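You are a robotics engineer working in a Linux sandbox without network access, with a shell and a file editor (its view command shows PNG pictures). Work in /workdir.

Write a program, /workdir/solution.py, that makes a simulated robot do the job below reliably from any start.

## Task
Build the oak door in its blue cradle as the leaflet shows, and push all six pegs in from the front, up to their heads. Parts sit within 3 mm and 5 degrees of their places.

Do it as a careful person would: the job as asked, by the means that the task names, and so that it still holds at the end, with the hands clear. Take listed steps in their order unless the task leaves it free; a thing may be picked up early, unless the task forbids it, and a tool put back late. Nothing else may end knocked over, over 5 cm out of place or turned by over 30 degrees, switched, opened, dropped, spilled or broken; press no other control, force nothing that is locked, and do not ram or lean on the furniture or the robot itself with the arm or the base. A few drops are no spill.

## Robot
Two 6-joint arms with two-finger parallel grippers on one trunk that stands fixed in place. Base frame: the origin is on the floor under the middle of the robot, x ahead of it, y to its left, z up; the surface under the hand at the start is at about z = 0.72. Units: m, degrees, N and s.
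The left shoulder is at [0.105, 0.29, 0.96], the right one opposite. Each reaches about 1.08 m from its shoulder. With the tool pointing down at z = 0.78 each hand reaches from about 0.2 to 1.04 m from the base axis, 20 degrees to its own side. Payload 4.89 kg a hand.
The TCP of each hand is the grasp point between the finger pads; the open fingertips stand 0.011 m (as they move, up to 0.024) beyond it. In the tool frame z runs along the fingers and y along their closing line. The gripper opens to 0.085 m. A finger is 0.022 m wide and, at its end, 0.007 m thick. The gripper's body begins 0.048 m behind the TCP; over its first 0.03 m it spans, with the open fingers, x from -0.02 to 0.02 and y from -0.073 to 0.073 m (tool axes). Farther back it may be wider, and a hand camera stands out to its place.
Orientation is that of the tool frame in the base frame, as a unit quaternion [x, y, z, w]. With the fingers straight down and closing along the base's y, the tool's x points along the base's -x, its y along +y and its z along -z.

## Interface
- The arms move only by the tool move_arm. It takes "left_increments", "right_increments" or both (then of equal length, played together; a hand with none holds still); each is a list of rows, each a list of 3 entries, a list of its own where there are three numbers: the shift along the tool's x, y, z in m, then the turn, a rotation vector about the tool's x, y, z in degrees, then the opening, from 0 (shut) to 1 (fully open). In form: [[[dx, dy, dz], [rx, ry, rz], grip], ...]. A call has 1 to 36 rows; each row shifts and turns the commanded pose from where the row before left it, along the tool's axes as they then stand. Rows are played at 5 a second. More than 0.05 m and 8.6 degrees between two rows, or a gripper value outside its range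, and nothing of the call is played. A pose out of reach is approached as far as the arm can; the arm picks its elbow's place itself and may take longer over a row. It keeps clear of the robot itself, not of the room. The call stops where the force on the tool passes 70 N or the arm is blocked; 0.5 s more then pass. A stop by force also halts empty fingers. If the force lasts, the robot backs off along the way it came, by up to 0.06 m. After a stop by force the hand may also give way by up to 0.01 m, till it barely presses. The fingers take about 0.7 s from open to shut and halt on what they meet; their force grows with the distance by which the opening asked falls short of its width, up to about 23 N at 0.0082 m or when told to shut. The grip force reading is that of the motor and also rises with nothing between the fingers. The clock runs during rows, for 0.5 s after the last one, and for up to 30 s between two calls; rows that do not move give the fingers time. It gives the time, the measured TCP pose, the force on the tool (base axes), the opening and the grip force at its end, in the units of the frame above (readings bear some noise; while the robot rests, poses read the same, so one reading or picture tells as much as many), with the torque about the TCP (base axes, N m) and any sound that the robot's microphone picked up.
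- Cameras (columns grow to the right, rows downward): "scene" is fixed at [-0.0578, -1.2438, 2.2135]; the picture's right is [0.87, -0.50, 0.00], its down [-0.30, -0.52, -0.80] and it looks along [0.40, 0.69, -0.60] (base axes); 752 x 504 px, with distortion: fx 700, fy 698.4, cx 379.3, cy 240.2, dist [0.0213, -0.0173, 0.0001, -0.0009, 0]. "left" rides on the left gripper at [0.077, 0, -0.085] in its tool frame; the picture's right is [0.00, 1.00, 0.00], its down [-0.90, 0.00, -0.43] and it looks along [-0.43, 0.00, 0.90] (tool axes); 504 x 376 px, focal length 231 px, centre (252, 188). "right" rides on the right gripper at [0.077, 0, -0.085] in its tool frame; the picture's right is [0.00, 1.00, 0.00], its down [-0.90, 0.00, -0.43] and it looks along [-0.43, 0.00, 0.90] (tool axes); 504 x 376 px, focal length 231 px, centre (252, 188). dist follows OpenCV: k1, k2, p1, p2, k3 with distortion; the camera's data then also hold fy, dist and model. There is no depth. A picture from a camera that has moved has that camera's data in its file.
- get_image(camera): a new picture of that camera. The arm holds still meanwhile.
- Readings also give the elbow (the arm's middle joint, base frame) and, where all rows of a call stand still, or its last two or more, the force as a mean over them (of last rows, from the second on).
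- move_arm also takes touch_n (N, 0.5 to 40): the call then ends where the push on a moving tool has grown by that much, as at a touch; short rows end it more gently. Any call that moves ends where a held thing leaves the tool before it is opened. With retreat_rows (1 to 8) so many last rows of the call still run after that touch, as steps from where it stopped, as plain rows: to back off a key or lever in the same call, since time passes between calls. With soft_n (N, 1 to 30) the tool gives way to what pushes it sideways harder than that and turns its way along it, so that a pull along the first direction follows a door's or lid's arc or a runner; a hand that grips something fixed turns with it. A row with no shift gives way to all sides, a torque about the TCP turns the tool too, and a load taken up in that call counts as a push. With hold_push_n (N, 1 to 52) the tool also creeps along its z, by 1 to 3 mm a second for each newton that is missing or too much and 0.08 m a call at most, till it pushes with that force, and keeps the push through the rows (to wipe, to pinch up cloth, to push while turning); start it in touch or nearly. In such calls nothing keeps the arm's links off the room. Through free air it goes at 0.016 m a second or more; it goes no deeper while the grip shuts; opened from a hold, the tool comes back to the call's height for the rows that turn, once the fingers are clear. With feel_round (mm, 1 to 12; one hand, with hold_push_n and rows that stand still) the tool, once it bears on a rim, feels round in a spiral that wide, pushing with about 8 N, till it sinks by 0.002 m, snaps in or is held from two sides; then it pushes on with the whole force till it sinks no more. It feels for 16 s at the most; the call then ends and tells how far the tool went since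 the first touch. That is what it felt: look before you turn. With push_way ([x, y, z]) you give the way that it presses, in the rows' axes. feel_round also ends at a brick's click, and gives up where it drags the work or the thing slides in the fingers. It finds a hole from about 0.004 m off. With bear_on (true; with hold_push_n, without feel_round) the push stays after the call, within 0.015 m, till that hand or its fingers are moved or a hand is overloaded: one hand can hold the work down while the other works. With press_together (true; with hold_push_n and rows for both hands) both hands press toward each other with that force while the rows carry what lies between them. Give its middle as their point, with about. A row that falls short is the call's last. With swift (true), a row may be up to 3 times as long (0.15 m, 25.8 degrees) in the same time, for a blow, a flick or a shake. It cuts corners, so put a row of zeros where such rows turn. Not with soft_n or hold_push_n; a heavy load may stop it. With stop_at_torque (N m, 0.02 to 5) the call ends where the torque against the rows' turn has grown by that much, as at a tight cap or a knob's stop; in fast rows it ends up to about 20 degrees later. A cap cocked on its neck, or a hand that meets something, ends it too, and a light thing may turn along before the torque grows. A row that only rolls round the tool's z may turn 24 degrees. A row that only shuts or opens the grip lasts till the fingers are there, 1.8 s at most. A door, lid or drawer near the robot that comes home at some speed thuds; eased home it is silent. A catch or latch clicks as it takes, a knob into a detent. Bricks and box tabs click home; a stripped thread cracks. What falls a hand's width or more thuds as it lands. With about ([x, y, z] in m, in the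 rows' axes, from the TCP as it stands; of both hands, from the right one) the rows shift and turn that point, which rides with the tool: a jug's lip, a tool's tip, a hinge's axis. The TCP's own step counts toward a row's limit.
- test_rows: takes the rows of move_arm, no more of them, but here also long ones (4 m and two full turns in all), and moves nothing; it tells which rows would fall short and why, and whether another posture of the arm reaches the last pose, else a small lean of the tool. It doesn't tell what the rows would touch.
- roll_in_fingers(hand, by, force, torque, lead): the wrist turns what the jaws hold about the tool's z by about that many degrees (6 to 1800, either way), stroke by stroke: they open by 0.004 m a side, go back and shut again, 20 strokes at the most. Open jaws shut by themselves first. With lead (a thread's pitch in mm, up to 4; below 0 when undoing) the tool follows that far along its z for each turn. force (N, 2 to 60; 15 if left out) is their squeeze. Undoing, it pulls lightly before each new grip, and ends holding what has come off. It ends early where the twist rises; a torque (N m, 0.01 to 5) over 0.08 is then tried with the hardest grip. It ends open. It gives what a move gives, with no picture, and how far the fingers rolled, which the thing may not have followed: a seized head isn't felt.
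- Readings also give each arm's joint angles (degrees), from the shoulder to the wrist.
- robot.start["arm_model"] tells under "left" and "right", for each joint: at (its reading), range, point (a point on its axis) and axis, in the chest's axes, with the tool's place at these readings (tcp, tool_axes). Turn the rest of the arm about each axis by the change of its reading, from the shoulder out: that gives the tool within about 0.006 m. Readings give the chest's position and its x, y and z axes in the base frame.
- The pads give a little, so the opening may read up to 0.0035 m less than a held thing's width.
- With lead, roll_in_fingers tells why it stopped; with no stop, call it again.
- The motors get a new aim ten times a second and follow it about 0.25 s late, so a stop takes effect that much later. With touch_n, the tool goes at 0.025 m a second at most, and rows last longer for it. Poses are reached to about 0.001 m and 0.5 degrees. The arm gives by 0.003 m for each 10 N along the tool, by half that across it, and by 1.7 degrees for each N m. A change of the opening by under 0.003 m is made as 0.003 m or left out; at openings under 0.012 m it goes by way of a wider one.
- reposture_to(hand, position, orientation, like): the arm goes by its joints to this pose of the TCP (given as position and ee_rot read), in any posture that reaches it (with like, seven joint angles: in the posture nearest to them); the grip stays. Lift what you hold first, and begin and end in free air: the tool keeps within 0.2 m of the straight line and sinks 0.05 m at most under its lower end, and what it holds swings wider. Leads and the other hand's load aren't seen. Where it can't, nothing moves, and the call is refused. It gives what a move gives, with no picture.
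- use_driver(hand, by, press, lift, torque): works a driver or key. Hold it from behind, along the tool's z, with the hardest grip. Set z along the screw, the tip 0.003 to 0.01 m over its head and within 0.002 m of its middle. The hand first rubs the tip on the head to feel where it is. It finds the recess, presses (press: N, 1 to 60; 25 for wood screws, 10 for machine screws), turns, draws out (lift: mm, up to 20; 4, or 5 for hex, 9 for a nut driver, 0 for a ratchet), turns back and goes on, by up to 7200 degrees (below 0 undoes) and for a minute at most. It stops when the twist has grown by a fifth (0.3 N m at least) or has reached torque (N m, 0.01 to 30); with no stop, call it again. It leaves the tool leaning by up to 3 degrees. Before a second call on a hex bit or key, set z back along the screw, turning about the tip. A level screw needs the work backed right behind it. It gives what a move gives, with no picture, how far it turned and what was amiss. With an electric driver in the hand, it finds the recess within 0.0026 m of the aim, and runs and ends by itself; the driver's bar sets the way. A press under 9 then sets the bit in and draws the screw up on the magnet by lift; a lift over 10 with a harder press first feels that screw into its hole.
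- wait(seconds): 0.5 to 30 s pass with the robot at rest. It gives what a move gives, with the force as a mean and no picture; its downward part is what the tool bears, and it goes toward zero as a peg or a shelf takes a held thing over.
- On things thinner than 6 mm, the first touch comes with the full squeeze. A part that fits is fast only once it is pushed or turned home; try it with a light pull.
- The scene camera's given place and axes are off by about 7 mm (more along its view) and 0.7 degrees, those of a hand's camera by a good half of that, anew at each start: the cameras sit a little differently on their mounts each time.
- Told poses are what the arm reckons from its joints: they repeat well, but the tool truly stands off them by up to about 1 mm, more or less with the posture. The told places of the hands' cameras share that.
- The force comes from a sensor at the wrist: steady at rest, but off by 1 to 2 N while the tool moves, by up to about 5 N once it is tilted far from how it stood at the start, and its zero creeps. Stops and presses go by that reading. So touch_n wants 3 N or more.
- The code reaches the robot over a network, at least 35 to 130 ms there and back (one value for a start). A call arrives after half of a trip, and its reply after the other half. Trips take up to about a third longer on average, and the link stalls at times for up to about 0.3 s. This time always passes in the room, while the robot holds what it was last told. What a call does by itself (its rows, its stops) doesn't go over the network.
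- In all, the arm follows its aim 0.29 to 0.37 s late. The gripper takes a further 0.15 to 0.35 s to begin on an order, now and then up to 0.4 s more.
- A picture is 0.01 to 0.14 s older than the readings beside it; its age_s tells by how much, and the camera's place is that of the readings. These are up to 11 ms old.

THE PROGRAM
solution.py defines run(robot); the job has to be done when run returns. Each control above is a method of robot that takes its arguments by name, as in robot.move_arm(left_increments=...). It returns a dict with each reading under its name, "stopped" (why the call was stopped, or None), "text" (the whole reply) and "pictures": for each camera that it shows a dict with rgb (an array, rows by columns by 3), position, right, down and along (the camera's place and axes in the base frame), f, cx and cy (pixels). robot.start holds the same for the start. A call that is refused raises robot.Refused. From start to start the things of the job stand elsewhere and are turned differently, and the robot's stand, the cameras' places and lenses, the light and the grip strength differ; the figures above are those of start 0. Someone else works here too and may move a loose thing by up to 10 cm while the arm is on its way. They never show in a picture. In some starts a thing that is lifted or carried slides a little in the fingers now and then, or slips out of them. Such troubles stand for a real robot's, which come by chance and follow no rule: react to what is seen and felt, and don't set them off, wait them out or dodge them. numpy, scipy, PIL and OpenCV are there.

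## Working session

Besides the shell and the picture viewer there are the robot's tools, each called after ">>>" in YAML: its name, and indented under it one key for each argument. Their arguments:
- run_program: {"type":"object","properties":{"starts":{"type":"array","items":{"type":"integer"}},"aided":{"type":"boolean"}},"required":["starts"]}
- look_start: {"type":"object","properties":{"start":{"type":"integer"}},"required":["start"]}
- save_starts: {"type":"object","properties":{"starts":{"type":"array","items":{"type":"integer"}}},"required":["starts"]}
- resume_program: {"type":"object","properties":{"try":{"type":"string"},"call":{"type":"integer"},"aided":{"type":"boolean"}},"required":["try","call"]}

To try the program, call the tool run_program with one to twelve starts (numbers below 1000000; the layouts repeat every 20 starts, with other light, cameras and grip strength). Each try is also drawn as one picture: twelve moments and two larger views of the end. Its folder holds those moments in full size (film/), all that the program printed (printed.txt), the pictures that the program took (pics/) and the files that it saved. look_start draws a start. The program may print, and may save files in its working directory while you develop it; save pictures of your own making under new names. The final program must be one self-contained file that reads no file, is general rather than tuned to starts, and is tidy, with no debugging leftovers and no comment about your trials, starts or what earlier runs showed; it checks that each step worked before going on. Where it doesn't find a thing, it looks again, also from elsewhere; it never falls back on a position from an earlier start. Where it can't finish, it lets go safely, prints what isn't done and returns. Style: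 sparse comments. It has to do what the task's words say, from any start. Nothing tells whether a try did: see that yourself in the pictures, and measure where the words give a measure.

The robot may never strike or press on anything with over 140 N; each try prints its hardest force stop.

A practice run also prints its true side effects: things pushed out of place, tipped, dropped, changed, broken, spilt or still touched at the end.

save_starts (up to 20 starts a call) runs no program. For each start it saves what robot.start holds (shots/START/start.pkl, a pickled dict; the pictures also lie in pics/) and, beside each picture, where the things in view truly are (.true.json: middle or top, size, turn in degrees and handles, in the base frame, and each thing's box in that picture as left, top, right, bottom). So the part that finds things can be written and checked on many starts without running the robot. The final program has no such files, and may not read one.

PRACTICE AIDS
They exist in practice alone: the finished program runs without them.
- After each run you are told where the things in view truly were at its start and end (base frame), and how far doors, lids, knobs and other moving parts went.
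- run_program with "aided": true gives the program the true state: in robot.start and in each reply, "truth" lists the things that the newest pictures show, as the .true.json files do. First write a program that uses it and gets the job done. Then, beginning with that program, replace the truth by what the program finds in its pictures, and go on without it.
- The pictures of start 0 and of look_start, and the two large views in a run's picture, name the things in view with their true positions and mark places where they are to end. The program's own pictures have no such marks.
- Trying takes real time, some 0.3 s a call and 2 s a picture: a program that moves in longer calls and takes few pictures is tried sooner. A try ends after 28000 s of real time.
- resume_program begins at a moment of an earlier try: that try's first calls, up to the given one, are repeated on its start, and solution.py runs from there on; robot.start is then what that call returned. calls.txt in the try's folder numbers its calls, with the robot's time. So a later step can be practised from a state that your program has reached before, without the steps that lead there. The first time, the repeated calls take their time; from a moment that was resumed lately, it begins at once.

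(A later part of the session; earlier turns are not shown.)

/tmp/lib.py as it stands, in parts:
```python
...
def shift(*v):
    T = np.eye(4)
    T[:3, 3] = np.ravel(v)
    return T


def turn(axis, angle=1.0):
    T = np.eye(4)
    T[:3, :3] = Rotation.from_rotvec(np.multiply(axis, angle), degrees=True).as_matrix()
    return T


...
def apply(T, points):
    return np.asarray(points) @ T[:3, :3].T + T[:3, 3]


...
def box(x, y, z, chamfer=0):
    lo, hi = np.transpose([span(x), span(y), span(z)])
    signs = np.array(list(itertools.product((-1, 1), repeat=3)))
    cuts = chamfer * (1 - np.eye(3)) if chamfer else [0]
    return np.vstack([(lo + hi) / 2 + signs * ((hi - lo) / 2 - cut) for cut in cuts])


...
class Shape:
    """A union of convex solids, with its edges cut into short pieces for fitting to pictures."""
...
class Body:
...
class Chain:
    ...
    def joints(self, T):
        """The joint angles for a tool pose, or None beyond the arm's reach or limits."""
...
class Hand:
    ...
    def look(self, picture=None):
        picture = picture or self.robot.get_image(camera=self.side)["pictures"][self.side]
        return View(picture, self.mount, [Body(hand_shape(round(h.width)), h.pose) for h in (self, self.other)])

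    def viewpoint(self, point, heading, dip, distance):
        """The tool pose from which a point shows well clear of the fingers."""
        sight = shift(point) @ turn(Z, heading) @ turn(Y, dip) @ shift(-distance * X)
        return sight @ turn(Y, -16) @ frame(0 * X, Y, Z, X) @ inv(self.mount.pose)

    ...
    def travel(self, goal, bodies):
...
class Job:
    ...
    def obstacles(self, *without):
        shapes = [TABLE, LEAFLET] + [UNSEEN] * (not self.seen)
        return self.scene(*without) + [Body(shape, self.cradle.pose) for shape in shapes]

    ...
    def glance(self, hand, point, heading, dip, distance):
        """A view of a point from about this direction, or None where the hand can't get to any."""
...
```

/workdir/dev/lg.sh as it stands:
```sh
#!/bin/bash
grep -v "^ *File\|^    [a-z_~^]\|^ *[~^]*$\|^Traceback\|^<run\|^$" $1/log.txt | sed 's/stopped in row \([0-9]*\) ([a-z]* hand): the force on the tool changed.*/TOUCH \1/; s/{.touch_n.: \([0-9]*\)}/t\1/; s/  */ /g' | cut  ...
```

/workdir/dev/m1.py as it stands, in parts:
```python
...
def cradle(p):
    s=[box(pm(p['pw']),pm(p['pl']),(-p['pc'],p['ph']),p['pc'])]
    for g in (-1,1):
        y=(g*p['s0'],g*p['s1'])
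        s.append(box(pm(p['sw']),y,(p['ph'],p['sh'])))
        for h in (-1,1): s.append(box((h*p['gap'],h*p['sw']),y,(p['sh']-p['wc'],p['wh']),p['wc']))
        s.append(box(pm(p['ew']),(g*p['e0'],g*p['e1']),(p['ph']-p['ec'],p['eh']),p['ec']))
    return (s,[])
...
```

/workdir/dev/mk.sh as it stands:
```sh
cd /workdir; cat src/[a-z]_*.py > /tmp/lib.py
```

View /workdir/v/a.png

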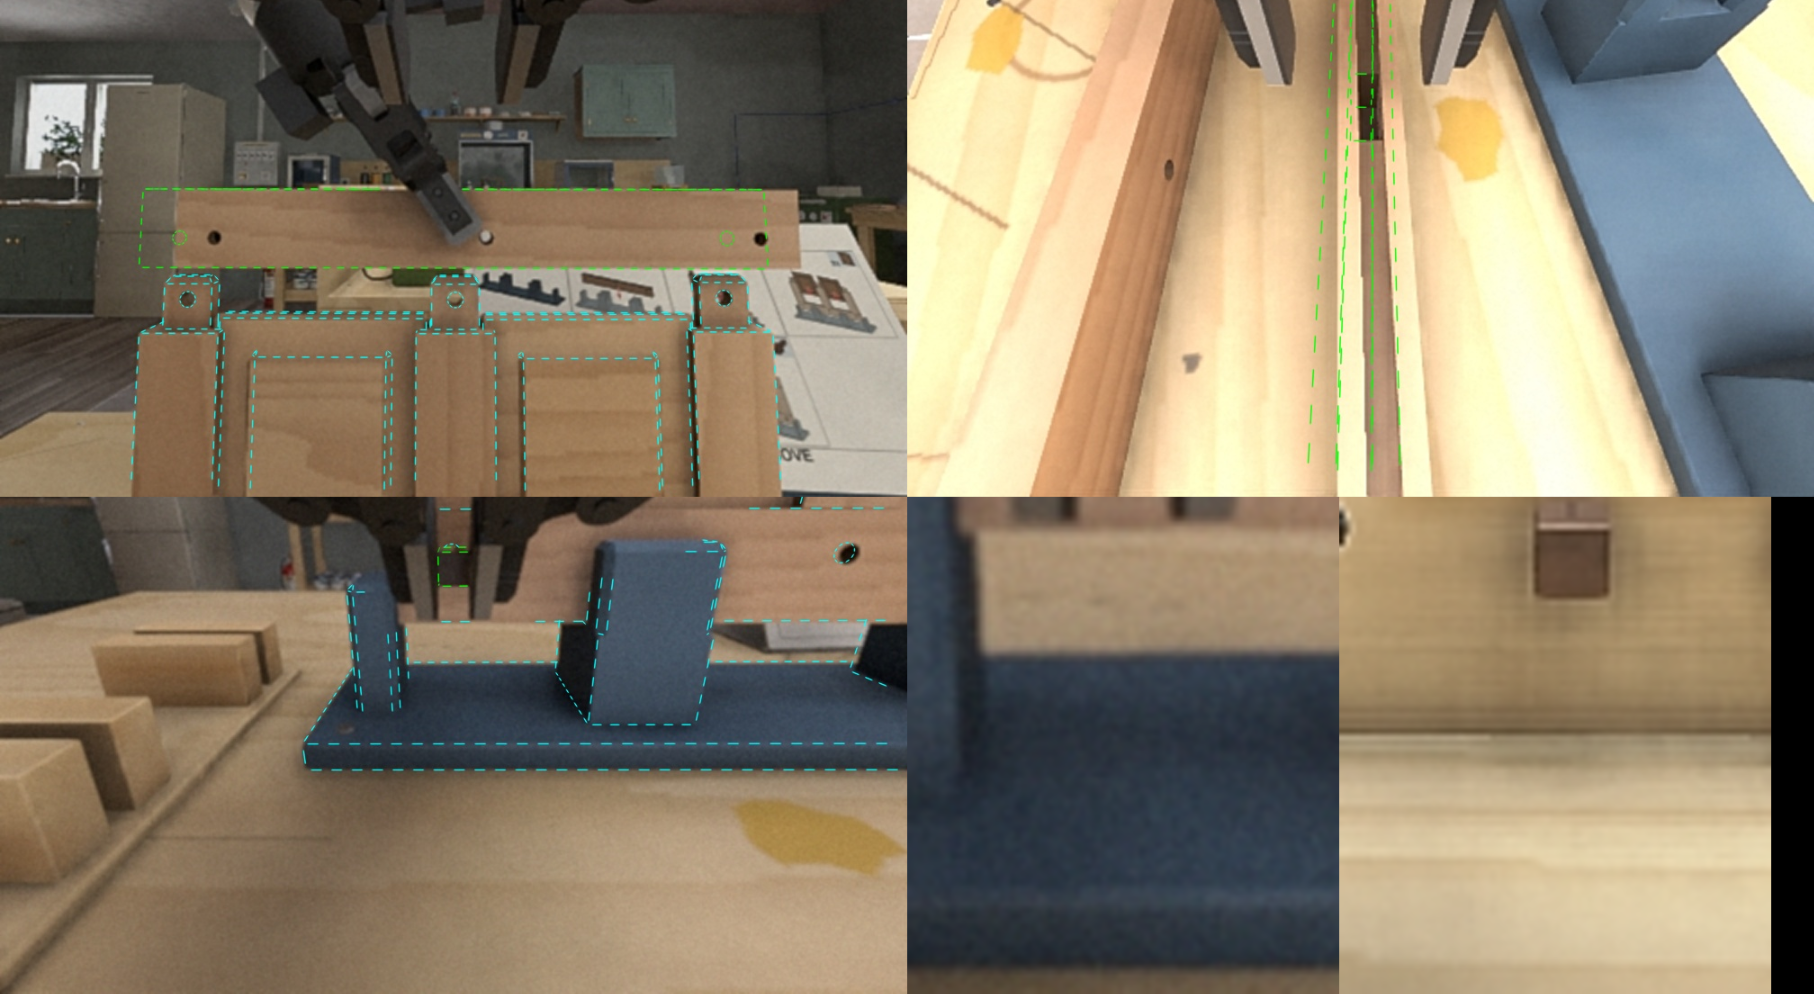

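```bash
cd /workdir && ls src dev runs && sed -n 195,212p runs/009_start4/calls.txt | cut -c1-100 && dev/lg.sh runs/009_start13 | grep -A3 "== upper stile" && dev/lg.sh runs/009_start13 | grep "fit015" ; cat > dev/x_peg.py <<'E'

import pickle
def run(robot):
    job=Job(robot); L,R=job.hands; job.cradle.pose=job.door=shift(890,-150,720); job.seen=True
    job.racks=[Body(Shape([box(15,185,(0,275))],edged=False),job.door)]
    R.opening=0
    T=shift(560,-30,1000)@turn(Y,180-45)
    R.travel(T,job.obstacles())
    tip=apply(R.pose,[0,0,24])+10*X; out=[]
    for az,dip,d in ((-100,10,150),(-90,30,150),(-120,30,160),(-135,45,170)):
        g=L.viewpoint(tip,az,dip,d); q=L.chain.joints(g)
        R.claim=[]
        print(az,q)
        if q is None: continue
        v=job.glance(L,tip,az,dip,d)
        if v: out.append(v)
    out.append(R.look())
    pickle.dump([dict(rgb=v.image.astype(np.uint8),f=v.focal,c=v.centre,side=int(v.mount is R.mount),mount=v.mount.pose,hands=[b.pose for b in v.hands],w=(10,85) if v.mount is R.mount else (85,10)) for v in out],open('peg.pkl','wb'))
E
sh dev/mk.sh; cat /tmp/lib.py dev/x_peg.py > solution.py
```

```text
dev:
base0.py
base1.py
collect.py
dev.sh
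feas.py
fit.py
kin.py
ld.py
lg.sh
m1.py
m2.py
m3.py
m4.py
mk.sh
show.py
t1.py
t2.py
t3.py
t4.py
t5.py
t6.py
t7.py
wrap.py

runs:
002_start0
003_start5
004_start5
005_start5
006_start0
006_start4
007_start1
007_start12
007_start13
007_start14
007_start2
007_start3
007_start5
008_start0
009_start1
009_start13
009_start2
009_start3
009_start4
009_start5

src:
a_shapes.py
b_arm.py
c_vision.py
d_hand.py
e_find.py
f_job.py
195 478.6 s move_arm
196 480.5 s move_arm
197 482.4 s move_arm
198 482.4 s get_image
199 484.0 s move_arm
200 487.7 s move_arm
201 489.6 s move_arm
202 491.7 s move_arm
203 493.5 s move_arm
204 497.8 s move_arm
205 497.9 s get_image
206 501.0 s move_arm
207 503.1 s move_arm
208 505.6 s move_arm
209 507.4 s move_arm
210 512.3 s move_arm
211 514.2 s move_arm
212 514.2 s get_image
== upper stile left cost 2.3 w22 z [ 0. -0.57 -0.82] cam [ 0. -0.82 0.57] goal [ 0. -0. 247.5 -0. 180. 0. ] real 195s
 #137 t335 r n18 at [-490.1 -510.4 390.5] err [ 0.3 -0.2 0.5] 0.4° F [0.6 0.6 0. ] w27.6 
 #138 t337 l n8 at [-211.7 46.6 335.6] err [0.7 0.4 0.8] 0.1° F [ 1.1 -1.4 -1.1] w40.0 
 #139 t340 l n9 at [-212.3 46.8 75.8] err [0.1 0.5 1. ] 0.2° F [ 0.9 -0.1 0. ] w40.0 
 fit015 stile [-225.2 17.4 23.7 -36.5 -176.2 0.1] moved [-0.2 0.1 1.1 0.1 -0. 0.2] sup [[0.95, 52.18]]
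```

>>> resume_program:
  try: "009_start4"
  call: 209

```text
start 4: the program crashed; ended at 507 s after 0 calls; force stops 0; side effects: door peg is still touched; picture: runs/010_start4/film.png
truly, at the start (base frame, m): grooved door stile middle [0.767, -0.119, 0.742], turned -91.0 degrees; grooved door stile middle [0.677, -0.142, 0.742], turned -85.0 degrees; end door rail middle [0.71, 0.14, 0.823], turned -90.0 degrees; centre door rail middle [0.91, 0.14, 0.823], turned -90.0 degrees; end door rail middle [0.81, 0.14, 0.823], turned -90.0 degrees; raised door panel middle [0.84, -0.47, 0.798], turned -90.0 degrees; raised door panel middle [0.92, -0.47, 0.798], turned -90.0 degrees; square headed peg middle [0.741, -0.385, 0.753], turned -90.0 degrees; square headed peg middle [0.741, -0.423, 0.753], turned -90.0 degrees; square headed peg middle [0.741, -0.461, 0.753], turned -90.0 degrees; square headed peg middle [0.741, -0.499, 0.753], turned -90.0 degrees; square headed peg middle [0.741, -0.537, 0.753], turned -90.0 degrees; square headed peg middle [0.741, -0.575, 0.753], turned -90.0 degrees
truly, at the end (base frame, m): grooved door stile middle [0.89, -0.15, 0.792], turned -90.0 degrees; grooved door stile middle [0.89, -0.15, 0.967], turned -90.0 degrees; end door rail middle [0.89, 0.007, 0.88], turned -90.0 degrees; centre door rail middle [0.89, -0.15, 0.88], turned -90.0 degrees; end door rail middle [0.889, -0.307, 0.88], turned 90.0 degrees; raised door panel middle [0.889, -0.072, 0.879], turned -90.0 degrees; raised door panel middle [0.89, -0.229, 0.879], turned -90.0 degrees; square headed peg middle [0.882, 0.008, 0.798], turned -90.0 degrees; square headed peg middle [0.882, -0.15, 0.798], turned -90.0 degrees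; square headed peg middle [0.882, -0.307, 0.798], turned -90.0 degrees; square headed peg middle [0.872, 0.007, 0.961], turned -89.0 degrees; square headed peg middle [0.699, -0.538, 0.801], turned -90.0 degrees; square headed peg middle [0.741, -0.575, 0.753], turned -90.0 degrees; door leaflet middle [1.051, -0.385, 0.853], turned -88.0 degrees
Traceback (most recent call last):
  File "solution.py", line 966, in run
    job=Job(robot); L,R=job.hands; job.cradle.pose=job.door=shift(890,-150,720); job.seen=True
  File "solution.py", line 772, in __init__
    self.hands = left, right = Hand(robot, "left"), Hand(robot, "right")
                               ~~~~^^^^^^^^^^^^^^^
  File "solution.py", line 533, in __init__
    self.mount = Body(None, inv(self.pose) @ camera_pose(start["pictures"][side]))
                                                         ~~~~~~~~~~~~~~~~~^^^^^^
KeyError: 'left'
```

```bash
cd /workdir && ls -la . src dev && wc -l src/*.py && cat src/a_shapes.py
```

```text
.:
total 84
drwxr-xr-x  9 agent agent  4096 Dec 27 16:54 .
drwxr-xr-x 22 root  root   4096 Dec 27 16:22 ..
drwxr-xr-x  2 agent agent  4096 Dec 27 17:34 dev
drwxr-xr-x  2 agent agent  4096 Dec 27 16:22 pics
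drwxr-xr-x 23 agent agent  4096 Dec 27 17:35 runs
drwxr-xr-x 22 agent agent  4096 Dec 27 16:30 shots
-rw-r--r--  1 agent agent 46788 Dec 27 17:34 solution.py
drwxr-xr-x  2 agent agent  4096 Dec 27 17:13 src
drwxr-xr-x  3 agent agent  4096 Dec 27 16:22 start0
drwxr-xr-x  2 agent agent  4096 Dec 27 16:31 v

dev:
total 112
drwxr-xr-x 2 agent agent 4096 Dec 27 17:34 .
drwxr-xr-x 9 agent agent 4096 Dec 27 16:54 ..
-rw-r--r-- 1 agent agent 2092 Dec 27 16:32 base0.py
-rw-r--r-- 1 agent agent 3496 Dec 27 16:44 base1.py
-rw-r--r-- 1 agent agent 1604 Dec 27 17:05 collect.py
-rw-r--r-- 1 agent agent   69 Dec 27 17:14 dev.sh
-rw-r--r-- 1 agent agent 2296 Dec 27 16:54 feas.py
-rw-r--r-- 1 agent agent 8141 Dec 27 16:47 fit.py
-rw-r--r-- 1 agent agent 1606 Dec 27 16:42 kin.py
-rw-r--r-- 1 agent agent 1406 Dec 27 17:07 ld.py
-rwxr-xr-x 1 agent agent  240 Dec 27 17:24 lg.sh
-rw-r--r-- 1 agent agent 1615 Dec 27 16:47 m1.py
-rw-r--r-- 1 agent agent 3872 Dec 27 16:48 m2.py
-rw-r--r-- 1 agent agent 1161 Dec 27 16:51 m3.py
-rw-r--r-- 1 agent agent 1098 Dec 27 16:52 m4.py
-rw-r--r-- 1 agent agent   46 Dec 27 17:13 mk.sh
-rw-r--r-- 1 agent agent  907 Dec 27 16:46 show.py
-rw-r--r-- 1 agent agent  835 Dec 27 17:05 t1.py
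-rw-r--r-- 1 agent agent  916 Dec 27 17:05 t2.py
-rw-r--r-- 1 agent agent  440 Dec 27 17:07 t3.py
-rw-r--r-- 1 agent agent 1280 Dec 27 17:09 t4.py
-rw-r--r-- 1 agent agent  997 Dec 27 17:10 t5.py
-rw-r--r-- 1 agent agent 1217 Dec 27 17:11 t6.py
-rw-r--r-- 1 agent agent 1489 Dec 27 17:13 t7.py
-rw-r--r-- 1 agent agent 4315 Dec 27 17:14 wrap.py
-rw-r--r-- 1 agent agent  860 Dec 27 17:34 x_peg.py

src:
total 68
drwxr-xr-x 2 agent agent  4096 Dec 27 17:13 .
drwxr-xr-x 9 agent agent  4096 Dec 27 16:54 ..
-rw-r--r-- 1 agent agent  7126 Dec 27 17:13 a_shapes.py
-rw-r--r-- 1 agent agent  6964 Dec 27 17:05 b_arm.py
-rw-r--r-- 1 agent agent  9704 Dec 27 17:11 c_vision.py
-rw-r--r-- 1 agent agent  4816 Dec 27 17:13 d_hand.py
-rw-r--r-- 1 agent agent  4357 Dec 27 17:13 e_find.py
-rw-r--r-- 1 agent agent 12961 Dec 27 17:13 f_job.py
  189 src/a_shapes.py
  146 src/b_arm.py
  186 src/c_vision.py
   94 src/d_hand.py
   89 src/e_find.py
  258 src/f_job.py
  962 total
"""Builds the oak door in its cradle. Lengths are in mm and angles in degrees."""
import itertools
from collections import namedtuple
from functools import cached_property, lru_cache

import cv2
import numpy as np
from scipy.ndimage import gaussian_filter1d
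from scipy.spatial import ConvexHull
from scipy.spatial.distance import cdist
from scipy.spatial.transform import Rotation

X, Y, Z = np.eye(3)
inv = np.linalg.inv
norm = np.linalg.norm


class Trouble(Exception):
    """A step did not work out."""


# ---------------------------------------------------------------- geometry

def shift(*v):
    T = np.eye(4)
    T[:3, 3] = np.ravel(v)
    return T


def turn(axis, angle=1.0):
    T = np.eye(4)
    T[:3, :3] = Rotation.from_rotvec(np.multiply(axis, angle), degrees=True).as_matrix()
    return T


def frame(origin, x, y, z):
    T = shift(origin)
    T[:3, :3] = Rotation.from_matrix(np.c_[x, y, z]).as_matrix()
    return T


def twist(v):
    return shift(v[:3]) @ turn(v[3:])


def untwist(T):
    return np.r_[T[:3, 3], Rotation.from_matrix(T[:3, :3]).as_rotvec(degrees=True)]


def between(A, B, share):
    return A @ twist(untwist(inv(A) @ B) * share)


def apply(T, points):
    return np.asarray(points) @ T[:3, :3].T + T[:3, 3]


def span(v):
    return (-v, v) if np.isscalar(v) else sorted(v)


def box(x, y, z, chamfer=0):
    lo, hi = np.transpose([span(x), span(y), span(z)])
    signs = np.array(list(itertools.product((-1, 1), repeat=3)))
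    cuts = chamfer * (1 - np.eye(3)) if chamfer else [0]
    return np.vstack([(lo + hi) / 2 + signs * ((hi - lo) / 2 - cut) for cut in cuts])


def ring(x, y, z, radius, sides=10):
    a = np.linspace(0, 2 * np.pi, sides + 1)
    radius = radius / np.cos(np.pi / sides)
    return np.c_[np.full(sides + 1, x), y + radius * np.cos(a), z + radius * np.sin(a)]


class Shape:
    """A union of convex solids, with its edges cut into short pieces for fitting to pictures."""

    def __init__(self, solids, lines=(), bounds=None, piece=8, edged=True):
        hulls = [ConvexHull(s) for s in solids]
        planes = [np.unique(h.equations.round(6), axis=0) for h in hulls]
        self.planes = np.array([np.resize(p, (max(map(len, planes)), 4)) for p in planes])
        self.bounds = np.array([[b.min(0), b.max(0)] for b in bounds or solids])
        self.lo, self.hi = self.bounds[:, 0].min(0), self.bounds[:, 1].max(0)
        self.corners = box(*zip(self.lo, self.hi))
        self.crate = np.r_[np.c_[np.eye(3), -self.hi], np.c_[-np.eye(3), self.lo]][None]
        ends = [h.points[np.delete(h.simplices[a], k)]
                for h in hulls for a, others in enumerate(h.neighbors) for k, b in enumerate(others)
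                if a < b and h.equations[a, :3] @ h.equations[b, :3] < 0.95]
        cut = self.cut([e for e in ends if edged and norm(e[1] - e[0]) > 3.9], piece)
        if len(cut):
            cut = cut[np.unique(cut[:, 0].round(1), axis=0, return_index=True)[1]]
            cut = cut[self.creased(cut[:, 0], cut[:, 1])]
        drawn = self.cut([line[i:i + 2] for line in lines for i in range(len(line) - 1)], piece)
        self.points, self.steps = np.concatenate([cut, drawn]).transpose(1, 0, 2)

    @staticmethod
    def cut(ends, piece):
        out = []
        for a, b in np.array(ends, float):
            n = max(1, round(norm(b - a) / piece))
            out += [(a + (b - a) * (i + 0.5) / n, (b - a) / n) for i in range(n)]
        return np.reshape(out, (-1, 2, 3))

    def creased(self, points, steps):
        u = np.cross(steps, (0.53, 0.31, 0.79))
        v = np.cross(steps, u)
        u, v = (0.3 * w / norm(w, axis=1, keepdims=True) for w in (u, v))
        filled = sum(self.holds(points + np.cos(a) * u + np.sin(a) * v) for a in np.arange(24) * np.pi / 12 + 0.05)
        return (filled < 23) & (abs(filled - 12) > 1)

    def holds(self, points):
        return ((self.planes[..., :3] @ points.T + self.planes[..., 3:]).max(1) < 1e-3).any(0).astype(int)

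    def hides(self, eye, points):
        hit = np.ones(len(points), bool)
        for planes in (self.crate, self.planes):
            start = (planes[..., :3] @ eye + planes[..., 3] + 0.1)[..., None]
            rate = planes[..., :3] @ (points[hit] - eye).T
            inward = rate < -1e-9
            t = -start / np.where(inward, rate, np.maximum(rate, 1e-9))
            hit[hit] = (np.where(inward, t, 0).max(1).clip(0) < np.where(inward, 1, t).min(1).clip(None, 1)).any(0)
        return hit


class Body:
    def __init__(self, shape, pose):
        self.shape, self.pose = shape, pose


# ---------------------------------------------------------------- the kit
# In every part's frame x runs through the door, y along it and z up; a peg points along x.

PITCH = 157.5
JOINTS = (PITCH, 0, -PITCH)
SIDES = (-1, 1)


def cradle_shape():
    solids = [box(44.7, 214.7, (0, 11.6))]
    for s in SIDES:
        solids += [box(30, (58 * s, 102 * s), (11.6, 50)), box(20, (181 * s, 200 * s), (8, 68), 3)]
        solids += [box((11.4 * t, 30 * t), (58 * s, 102 * s), (47, 84), 3) for t in SIDES]
    return Shape(solids)


def stile_shape():
    solids = [box(4.3, 180, (-22.5, -9))]
    for s in SIDES:
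        solids += [box((4.3 * s, 11 * s), 180, 22.5), box(4.3, (14.4 * s, (PITCH - 14.4) * s), (-9, 14.5)),
                   box(4.3, ((PITCH + 14.4) * s, 180 * s), (-9, 14.5))]
    return Shape(solids, [ring(11 * s, y, 5.5, 3.9) for s in SIDES for y in JOINTS], [box(11, 180, 22.5)])


def rail_shape(grooves):
    solids = [box(4.3, (-14, 14 if grooves == 2 else 22.5), 65)]
    for s in SIDES:
        solids += [box((4.3 * s, 11 * s), 22.5, 65),
                   np.vstack([box(4, 14, (65 * s, 91 * s)), box(2, 11.2, (91 * s, 95 * s))])]
    holes = [ring(4 * s, 0, 82 * t, 4.5) for s in SIDES for t in SIDES]
    return Shape(solids, holes, [box(11, 22.5, 65), box(4, 14, 95)])


def peg_shape():
    shaft = np.vstack([ring(-2.5, 0, 0, 3.6, 8), ring(15, 0, 0, 3.6, 8), ring(19.5, 0, 0, 2, 8)])
    return Shape([box((-19.5, -2.5), 5, 5), shaft], piece=5)


CRADLE = cradle_shape()
STILE = stile_shape()
END_RAIL = rail_shape(1)
CENTRE_RAIL = rail_shape(2)
PANEL = Shape([box(3.8, 63, 72.5, 2.2), box(7, 41, 52.5, 3.1)])
PEG = peg_shape()
PEG_HEAD = Shape([box((-19.5, -2.5), 5, 5)], piece=5)
PLATE = Shape([box(45, 215, (0, 14))])

# What holds a part before it is picked, in that part's frame.
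RAIL_RACK = Shape([box((4.5 * s, 20 * s), 38, (-103, -65)) for s in SIDES], edged=False)
PANEL_RACK = Shape([box((4.5 * s, 14 * s), 72, (-78, -55)) for s in SIDES], edged=False)
PEG_BLOCK = Shape([box((-2.5, 22), 20, (-33, 12))], edged=False)

TABLE = Shape([box(900, 900, (-100, 0))], edged=False)
LEAFLET = Shape([box((x, 500), 900, (0, z)) for x, z in ((85, 80), (110, 160), (145, 290))], edged=False)
UNSEEN = Shape([box(900, 900, (0, 215))], edged=False)

HALF_TURNS = [turn(axis, 180) for axis in (X, Y, Z)]
SYMMETRY = {STILE: [np.eye(4), HALF_TURNS[2]], END_RAIL: [np.eye(4), HALF_TURNS[1]],
            CENTRE_RAIL: [np.eye(4)] + HALF_TURNS, PANEL: [np.eye(4)] + HALF_TURNS,
            PEG: [turn(X, a) for a in (0, 90, 180, 270)]}
```

```bash
cd /workdir && cat src/b_arm.py src/c_vision.py
```

```text
# ---------------------------------------------------------------- arm model and path planning

UPPER, FORE, OFFSET, WRIST, TOOL = 425, 392, 134, 100, 242
LIMITS = np.array([[-165, 165], [-90, 107], [13, 158], [-60, 265], [20, 160], [-171, 171]])
OPEN = 85
ROUGH_HAND = np.array([(0, 0, -10, 55), (0, 0, -70, 75), (75, 0, -100, 35), (0, 0, -140, 50), (0, 0, -200, 45)])


def fingertip(width):
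    """How far the fingertips stand beyond the TCP."""
    return np.sqrt(57.2 ** 2 - (width / 2 - 5.5) ** 2) - 32.9


@lru_cache(None)
def hand_balls(width):
    """The hand as spheres (x, y, z, radius) in the tool frame, and how many of them are the fingers'."""
    half, tip = width / 2, fingertip(width)
    balls = []
    for s in SIDES:
        balls += [(x, s * (half + 3.6), tip - z, 3.7) for x in (-7.5, 0, 7.5) for z in np.linspace(3.5, 35, 6)]
        balls += [(x, s * (half + 9), tip - z, 4.5) for x in (-4, 4) for z in np.linspace(10, 35, 4)]
        balls += [(x, s * (half + y), tip - 44, 8) for x in (-11.5, 0, 11.5) for y in (9, 18, 27)]
        for t in np.linspace(0, 1, 5):
            outer = s * ((half + 23) * (1 - t) + (54 + 0.11 * width) * t)
            balls += [(x, outer, tip - 46 - 45 * t, 9) for x in (-10, 0, 10)]
    fingers = len(balls)
    balls += [(x, y, -58, 10) for x in (-10, 0, 10) for y in (-16, 0, 16)]
    balls += [(0, y, -78, 21) for y in (-22, 0, 22)]
    balls += [(27 * np.cos(a), 27 * np.sin(a), -105, 11) for a in np.arange(12) * np.pi / 6]
    balls += [(0, 0, -z, 41) for z in (128, 150, 175, 200)]
    balls += [(83, 0, -97, 22), (58, 0, -112, 10), (44, 0, -118, 10)]
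    balls += [(-43, y, -z, 15) for y in (-10, 10) for z in (91, 110)]
    return np.array(balls, float), fingers


def carried_balls(shape, pose):
    """Spheres along the edges of a held part."""
    points = [a + (b - a) * t for lo, hi in shape.bounds for a, b in itertools.combinations(box(*zip(lo, hi)), 2)
              if np.count_nonzero(a != b) == 1 for t in np.linspace(0, 1, int(norm(b - a) // 25) + 2)]
    points = np.unique(np.round(points, 1), axis=0)
    return np.c_[apply(pose, points), np.zeros(len(points))]


class Chain:
    """Kinematics of one arm; the right one is the left one's mirror image."""

    def __init__(self, side, base):
        self.mirror = np.array([1, 1 if side == "left" else -1, 1])
        self.base = np.asarray(base)

    def joints(self, T):
        """The joint angles for a tool pose, or None beyond the arm's reach or limits."""
        x, z = T[:3, 0] * self.mirror, T[:3, 2] * self.mirror
        w = (T[:3, 3] - self.base) * self.mirror - TOOL * z
        if np.hypot(*w[:2]) < 2 * OFFSET:
            return None
        heading = np.arctan2(w[1], w[0]) + np.arcsin(OFFSET / np.hypot(*w[:2]))
        h = np.array([np.cos(heading), np.sin(heading), 0])
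        n = np.cross(h, Z)
        a = np.cross(n, z)
        a /= norm(a) + 1e-12
        u, v = (w - WRIST * a) @ h, (w - WRIST * a) @ Z
        bend = (u * u + v * v - UPPER ** 2 - FORE ** 2) / (2 * UPPER * FORE)
        if abs(bend) > 1:
            return None
        elbow = np.arccos(bend)
        lift = np.arctan2(u, v) - np.arctan2(FORE * np.sin(elbow), UPPER + FORE * bend)
        q = np.degrees([-heading, lift, elbow, lift + elbow + np.arctan2(a[2], a @ h),
                        np.arccos(np.clip(n @ z, -1, 1)), np.arctan2(np.cross(a, x) @ z, -a @ x)])
        return q if ((q > LIMITS[:, 0]) & (q < LIMITS[:, 1])).all() else None

    def forward(self, qs):
        """Tool poses for rows of joint angles, with the centres and radii of spheres round the links."""
        q = np.radians(np.atleast_2d(qs)).T[..., None]
        sin, cos = np.sin, np.cos
        h = cos(q[0]) * X - sin(q[0]) * Y
        n = np.cross(h, Z)
        elbow = UPPER * (sin(q[1]) * h + cos(q[1]) * Z)
        wrist = elbow + FORE * (sin(q[1] + q[2]) * h + cos(q[1] + q[2]) * Z)
        a = cos(q[3] - q[1] - q[2]) * h + sin(q[3] - q[1] - q[2]) * Z
        z = cos(q[4]) * n + sin(q[4]) * np.cross(a, n)
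        x = sin(q[5]) * np.cross(z, a) - cos(q[5]) * a
        knee = wrist + OFFSET * n
        centre = knee + WRIST * a
        links = [(138 * n + t * elbow, 70) for t in np.linspace(0.2, 1, 7)]
        links += [(elbow + t * (wrist - elbow), 55) for t in np.linspace(0, 1, 9)]
        links += [(wrist - 30 * n, 52), (wrist + 50 * n, 48), (knee, 50), (knee - 30 * a, 48), (knee + 50 * a, 46),
                  (centre, 50), (centre - 25 * z, 48)]
        T = np.tile(np.eye(4), (len(h), 1, 1))
        T[:, :3, 0], T[:, :3, 2] = x * self.mirror, z * self.mirror
        T[:, :3, 1] = np.cross(T[:, :3, 2], T[:, :3, 0])
        T[:, :3, 3] = (centre + TOOL * z) * self.mirror + self.base
        return T, np.stack([p for p, _ in links], 1) * self.mirror + self.base, np.array([r for _, r in links])

    def balls(self, qs, tool_balls):
        T, links, radii = self.forward(qs)
        carried = tool_balls[:, :3] @ T[:, :3, :3].transpose(0, 2, 1) + T[:, None, :3, 3]
        return np.concatenate([carried, links], 1).reshape(-1, 3), np.tile(np.r_[tool_balls[:, 3], radii], len(T))


def clearance(centres, radii, bodies):
    """The least distance from some spheres to some bodies."""
    least = np.inf
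    for body in bodies:
        local = apply(inv(body.pose), centres)
        for lo, hi in body.shape.bounds:
            out = np.maximum(lo - local, local - hi)
            distance = np.sqrt((out.clip(0) ** 2).sum(1)) + out.max(1).clip(None, 0)
            least = min(least, (distance - radii).min())
    return least


def joint_line(a, b, step):
    return np.linspace(a, b, int(np.ceil(abs((b - a) * (1, 1, 1, 0.5, 0.4, 0.25)).max() / step)) + 1)


def find_path(chain, start, goal, room):
    """Joint waypoints to the goal, over and around what is in the way; room(qs) is their clearance."""
    needed = min(12, room([start]) - 1, room([goal]) - 1)

    def detours(q):
        T = chain.forward(q)[0][0]
        home = (chain.base - T[:3, 3]) * (1, 1, 0)
        ways = (home / norm(home), -X)
        found = [chain.joints(shift(up * Z + back * way) @ T)
                 for up in (0, 50, 110, 180, 260) for back in (0, 60, 140, 240) for way in ways[:1 + bool(back)]]
        return [q] + [v for v in found[1:] if v is not None and room([v]) >= 12]

    @lru_cache(None)
    def free(i, j):
        line = joint_line(nodes[i], nodes[j], 0.8)
        return room(line[::5]) >= needed and room(line) >= needed

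    nodes = [start, goal]
    if free(0, 1):
        return nodes
    first = detours(start)
    nodes = first + detours(goal)
    routes = [(0, i, j, len(first)) for i in range(len(first)) for j in range(len(first), len(nodes))]
    routes.sort(key=lambda r: sum(len(joint_line(nodes[i], nodes[j], 0.5)) for i, j in zip(r, r[1:])))
    for a, b, c, d in routes:
        if free(a, b) and free(c, d) and free(b, c):
            return [nodes[i] for i in dict.fromkeys((a, b, c, d))]
    return None


# ---------------------------------------------------------------- fitting shapes to pictures

ARM_ERROR = (0.5, 0.1)
COARSE, FINE = (4, 3, 2, 1.5, 1, 1), (2, 1.5, 1, 0.8)


@lru_cache(None)
def hand_shape(width):
    """What a hand hides from the cameras, with the edges of its pads as lines."""
    half, tip = width / 2, fingertip(width)
    solids, lines = [box(38, 42, (-240, -78)), box(20, 45, (-78, -48))], []
    for s in SIDES:
        solids += [box(11, (s * half, s * (half + 8)), (tip - 38, tip + 1)),
                   box(11, (s * (half + 8), s * (half + 16)), (tip - 38, tip)),
                   np.r_[box(21, (s * (half + 1), s * (half + 30)), (tip - 50, tip - 37)),
                         box(21, (s * 10, s * 72), (tip - 95, tip - 85))]]
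        lines += [[(11, s * (half + 1.5), tip - 37.7), (11, s * (half + 1.5), tip - 6.7)],
                  [(11, s * (half + 6.65), tip - 37.7), (11, s * (half + 6.65), tip - 13.7)],
                  [(11, s * (half + 1.5), tip - 37.7), (11, s * (half + 6.65), tip - 37.7)]]
    return Shape(solids, lines, piece=4, edged=False)


def camera_pose(picture):
    return frame(np.multiply(picture["position"], 1000), picture["right"], picture["down"], picture["along"])


class View:
    """A picture from a hand's camera, with the pose of that hand."""

    def __init__(self, picture, mount, hands):
        self.image = np.asarray(picture["rgb"], np.float32)
        self.focal, self.centre = picture["f"], np.array([picture["cx"], picture["cy"]]) - 0.5
        self.mount, self.hands, self.hand = mount, hands, hands[0]

    def camera(self):
        return self.hand.pose @ self.mount.pose

    def project(self, points):
        local = apply(inv(self.camera()), points)
        return local[..., :2] / np.maximum(local[..., 2:], 1) * self.focal + self.centre

    def hidden(self, points, bodies):
        eye, hit = self.camera()[:3, 3], np.zeros(len(points), bool)
        for body in bodies:
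            into = inv(body.pose)
            hit[~hit] = body.shape.hides(apply(into, eye), apply(into, points[~hit]))
        return hit

    def shows(self, points, bodies):
        pixels = self.project(points)
        shown = ((pixels > 5) & (pixels < np.subtract(self.image.shape[1::-1], 6))).all(1)
        shown[shown] = ~self.hidden(points[shown], self.hands + bodies)
        return shown

    def covered(self, bodies):
        """A mask of the pixels that these bodies take up."""
        rows, columns = self.image.shape[:2]
        pixels = np.dstack(np.meshgrid(np.arange(0.5, columns, 2), np.arange(0.5, rows, 2)))
        rays = np.c_[(pixels.reshape(-1, 2) - self.centre) / self.focal, np.ones(pixels.size // 2)]
        mask = self.hidden(apply(self.camera(), 2000 * rays), bodies).reshape(pixels.shape[:2])
        return cv2.dilate(cv2.resize(mask.astype(np.float32), (columns, rows)), np.ones((3, 3)))

    def edges(self, points, steps, reach):
        """For each piece of edge: the nearest edge in the picture, its normal and how clear it is."""
        pixels, along = self.project(points), self.project(points + steps / 2) - self.project(points - steps / 2)
        length = norm(along, axis=1) + 1e-6
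        normals = along[:, ::-1] * (-1, 1) / length[:, None]
        offsets = np.arange(-2 * reach - 2, 2 * reach + 2.01, 0.25)
        grid = (pixels[:, None, None] + along[:, None, None] * np.linspace(-0.4, 0.4, 7)[:, None, None]
                + normals[:, None, None] * offsets[:, None]).astype(np.float32).reshape(len(points), -1, 2)
        samples = cv2.remap(self.image, grid, None, cv2.INTER_CUBIC, borderMode=cv2.BORDER_REPLICATE)
        profile = samples.reshape(len(points), 7, -1, 3).mean(1)
        slope = 4 * norm(gaussian_filter1d(profile, 2, axis=1, order=1, mode="nearest"), axis=2)
        before, here, after = slope[:, :-2], slope[:, 1:-1], slope[:, 2:]
        merit = here * ((here > before) & (here >= after)) * np.exp(-0.5 * (offsets[1:-1] / reach) ** 2)
        best = np.arange(len(points)), merit.argmax(1)
        before, here, after = before[best], here[best], after[best]
        offset = offsets[1:-1][best[1]] + (before - after) / np.minimum(before - 2 * here + after, -1e-6) / 8
        clear = np.clip((here - 4) / 25, 0, 1) * (merit[best] > 0)
        return np.where(clear > 0, offset, 0), normals, clear, np.clip((length - 1) / 6, 0, 1)

    def outline(self, body, scene):
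        points, steps = apply(body.pose, body.shape.points), body.shape.steps @ body.pose[:3, :3].T
        shown = slice(None) if body is self.hand else self.shows(points, list(dict.fromkeys([body] + scene)))
        return points[shown], steps[shown]

    def match(self, body, scene, reach):
        points, steps = self.outline(body, scene)
        return (points, *self.edges(points, steps, reach)) if len(points) else None

    @cached_property
    def grain(self):
        """The direction of the picture's edges as a doubled angle, weighted by how clear they are."""
        smooth = np.log(cv2.GaussianBlur(self.image, (0, 0), 0.7) + 20)
        across, down = (cv2.Sobel(smooth, -1, *way) / 8 for way in ((1, 0), (0, 1)))
        field = np.dstack([(down ** 2 - across ** 2).sum(2), (-2 * across * down).sum(2)])
        return cv2.GaussianBlur(field / (norm(field, axis=2, keepdims=True) + 0.002), (0, 0), 0.7)

    def sweep(self, body, scene, offsets):
        """How well a body's edges agree with the picture at each of many offsets, and the most they could."""
        points, steps = self.outline(body, scene)
        if not len(points):
            return np.zeros(len(offsets)), 0
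        along = (self.project(points + steps / 2) - self.project(points - steps / 2)) @ (1, 1j) + 1e-6
        size = np.minimum(abs(along), 8)
        wanted = size * (along / abs(along)) ** 2
        seen = cv2.remap(self.grain, self.project(points + offsets[:, None]).astype(np.float32), None, 1)
        return seen[..., 0] @ wanted.real + seen[..., 1] @ wanted.imag, size.sum()


def lattice(reach, step):
    return np.stack(np.meshgrid(*(np.arange(-(r // step), r // step + 1) * step for r in reach)), -1).reshape(-1, 3)


def snap(views, body, scene, reach, step=2):
    """Shifts a body to where its edges agree best with the pictures, and tells how well they do."""
    offsets = lattice(reach, step)
    scores, most = map(sum, zip(*(view.sweep(body, scene, offsets) for view in views)))
    body.pose = shift(offsets[scores.argmax()]) @ body.pose
    return scores.max() / (most + 40)


def evidence(views, body, scene):
    """Grows with each edge that the pictures show and shrinks with each that they don't."""
    score, most = map(sum, zip(*(view.sweep(body, scene, np.zeros((1, 3))) for view in views)))
    return score[0] - 0.2 * most


def align_mount(views):
    """Shifts a camera on its mount until the finger pads show where they are."""
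    offsets = lattice((11, 11, 20), 1.0)
    scores = sum(view.sweep(view.hand, [], offsets @ view.camera()[:3, :3].T)[0] for view in views)
    views[0].mount.pose = views[0].mount.pose @ shift(-offsets[scores.argmax()])


def spread(sigma):
    return np.repeat(sigma, 6 // len(sigma)).astype(float)


def fit(views, loose, scene, anchors=(), reaches=FINE, arm_error=ARM_ERROR):
    """Moves the loose bodies, given with how far they may be off, until their edges lie on those seen."""
    bodies = [b for b in loose if b.shape] + list(anchors)
    scene = list(dict.fromkeys(scene + bodies))
    loose = {**loose, **{view.hand: arm_error for view in views}}
    slot = {body: slice(6 * i, 6 * i + 6) for i, body in enumerate(loose)}
    prior = np.concatenate([spread(sigma) ** -2 for sigma in loose.values()])
    first = {body: inv(body.pose) for body in loose}
    for reach in reaches:
        rows = [np.zeros((0, len(prior) + 2))]
        for view in views:
            camera = view.camera()
            for body in bodies + [view.hand] * (view.mount in loose):
                found = view.match(body, scene, reach)
                if found is None:
                    continue
                points, offsets, normals, clear, size = found
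                local = apply(inv(camera), points)
                pull = np.c_[normals, -(normals * local[:, :2]).sum(1) / local[:, 2]] * view.focal / local[:, 2:]
                block = np.c_[np.zeros((len(points), len(prior))), offsets, clear * size]
                for mover, T, sign in ((body, body.pose, 1), (view.hand, view.hand.pose, -1), (view.mount, camera, -1)):
                    if mover in loose:
                        g = pull @ camera[:3, :3].T @ T[:3, :3]
                        block[:, slot[mover]] += sign * np.c_[g, np.radians(np.cross(apply(inv(T), points), g))]
                rows.append(block)
        rows = np.vstack(rows)
        J, offsets, weights = rows[:, :-2], rows[:, -2], rows[:, -1]
        moved, step = np.concatenate([untwist(first[b] @ b.pose) for b in loose]), np.zeros(len(prior))
        for _ in range(6):
            weighted = J.T * (4 * weights / (1 + ((J @ step - offsets) / (0.45 * reach)) ** 2) ** 2)
            step = np.linalg.solve(weighted @ J + np.diag(prior), weighted @ offsets - prior * moved)
        for body in loose:
            body.pose = body.pose @ twist(step[slot[body]])


def support(views, body, scene):
    """The share of a body's edges that the pictures bear out, and how many pieces of edge do so."""
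    good = total = 0
    for view in views:
        found = view.match(body, scene, 1)
        if found:
            _, offsets, _, clear, size = found
            good += (np.sqrt(clear) * np.exp(-(offsets / 0.8) ** 2)) @ size
            total += size.sum()
    return good / (total + 1), good
```

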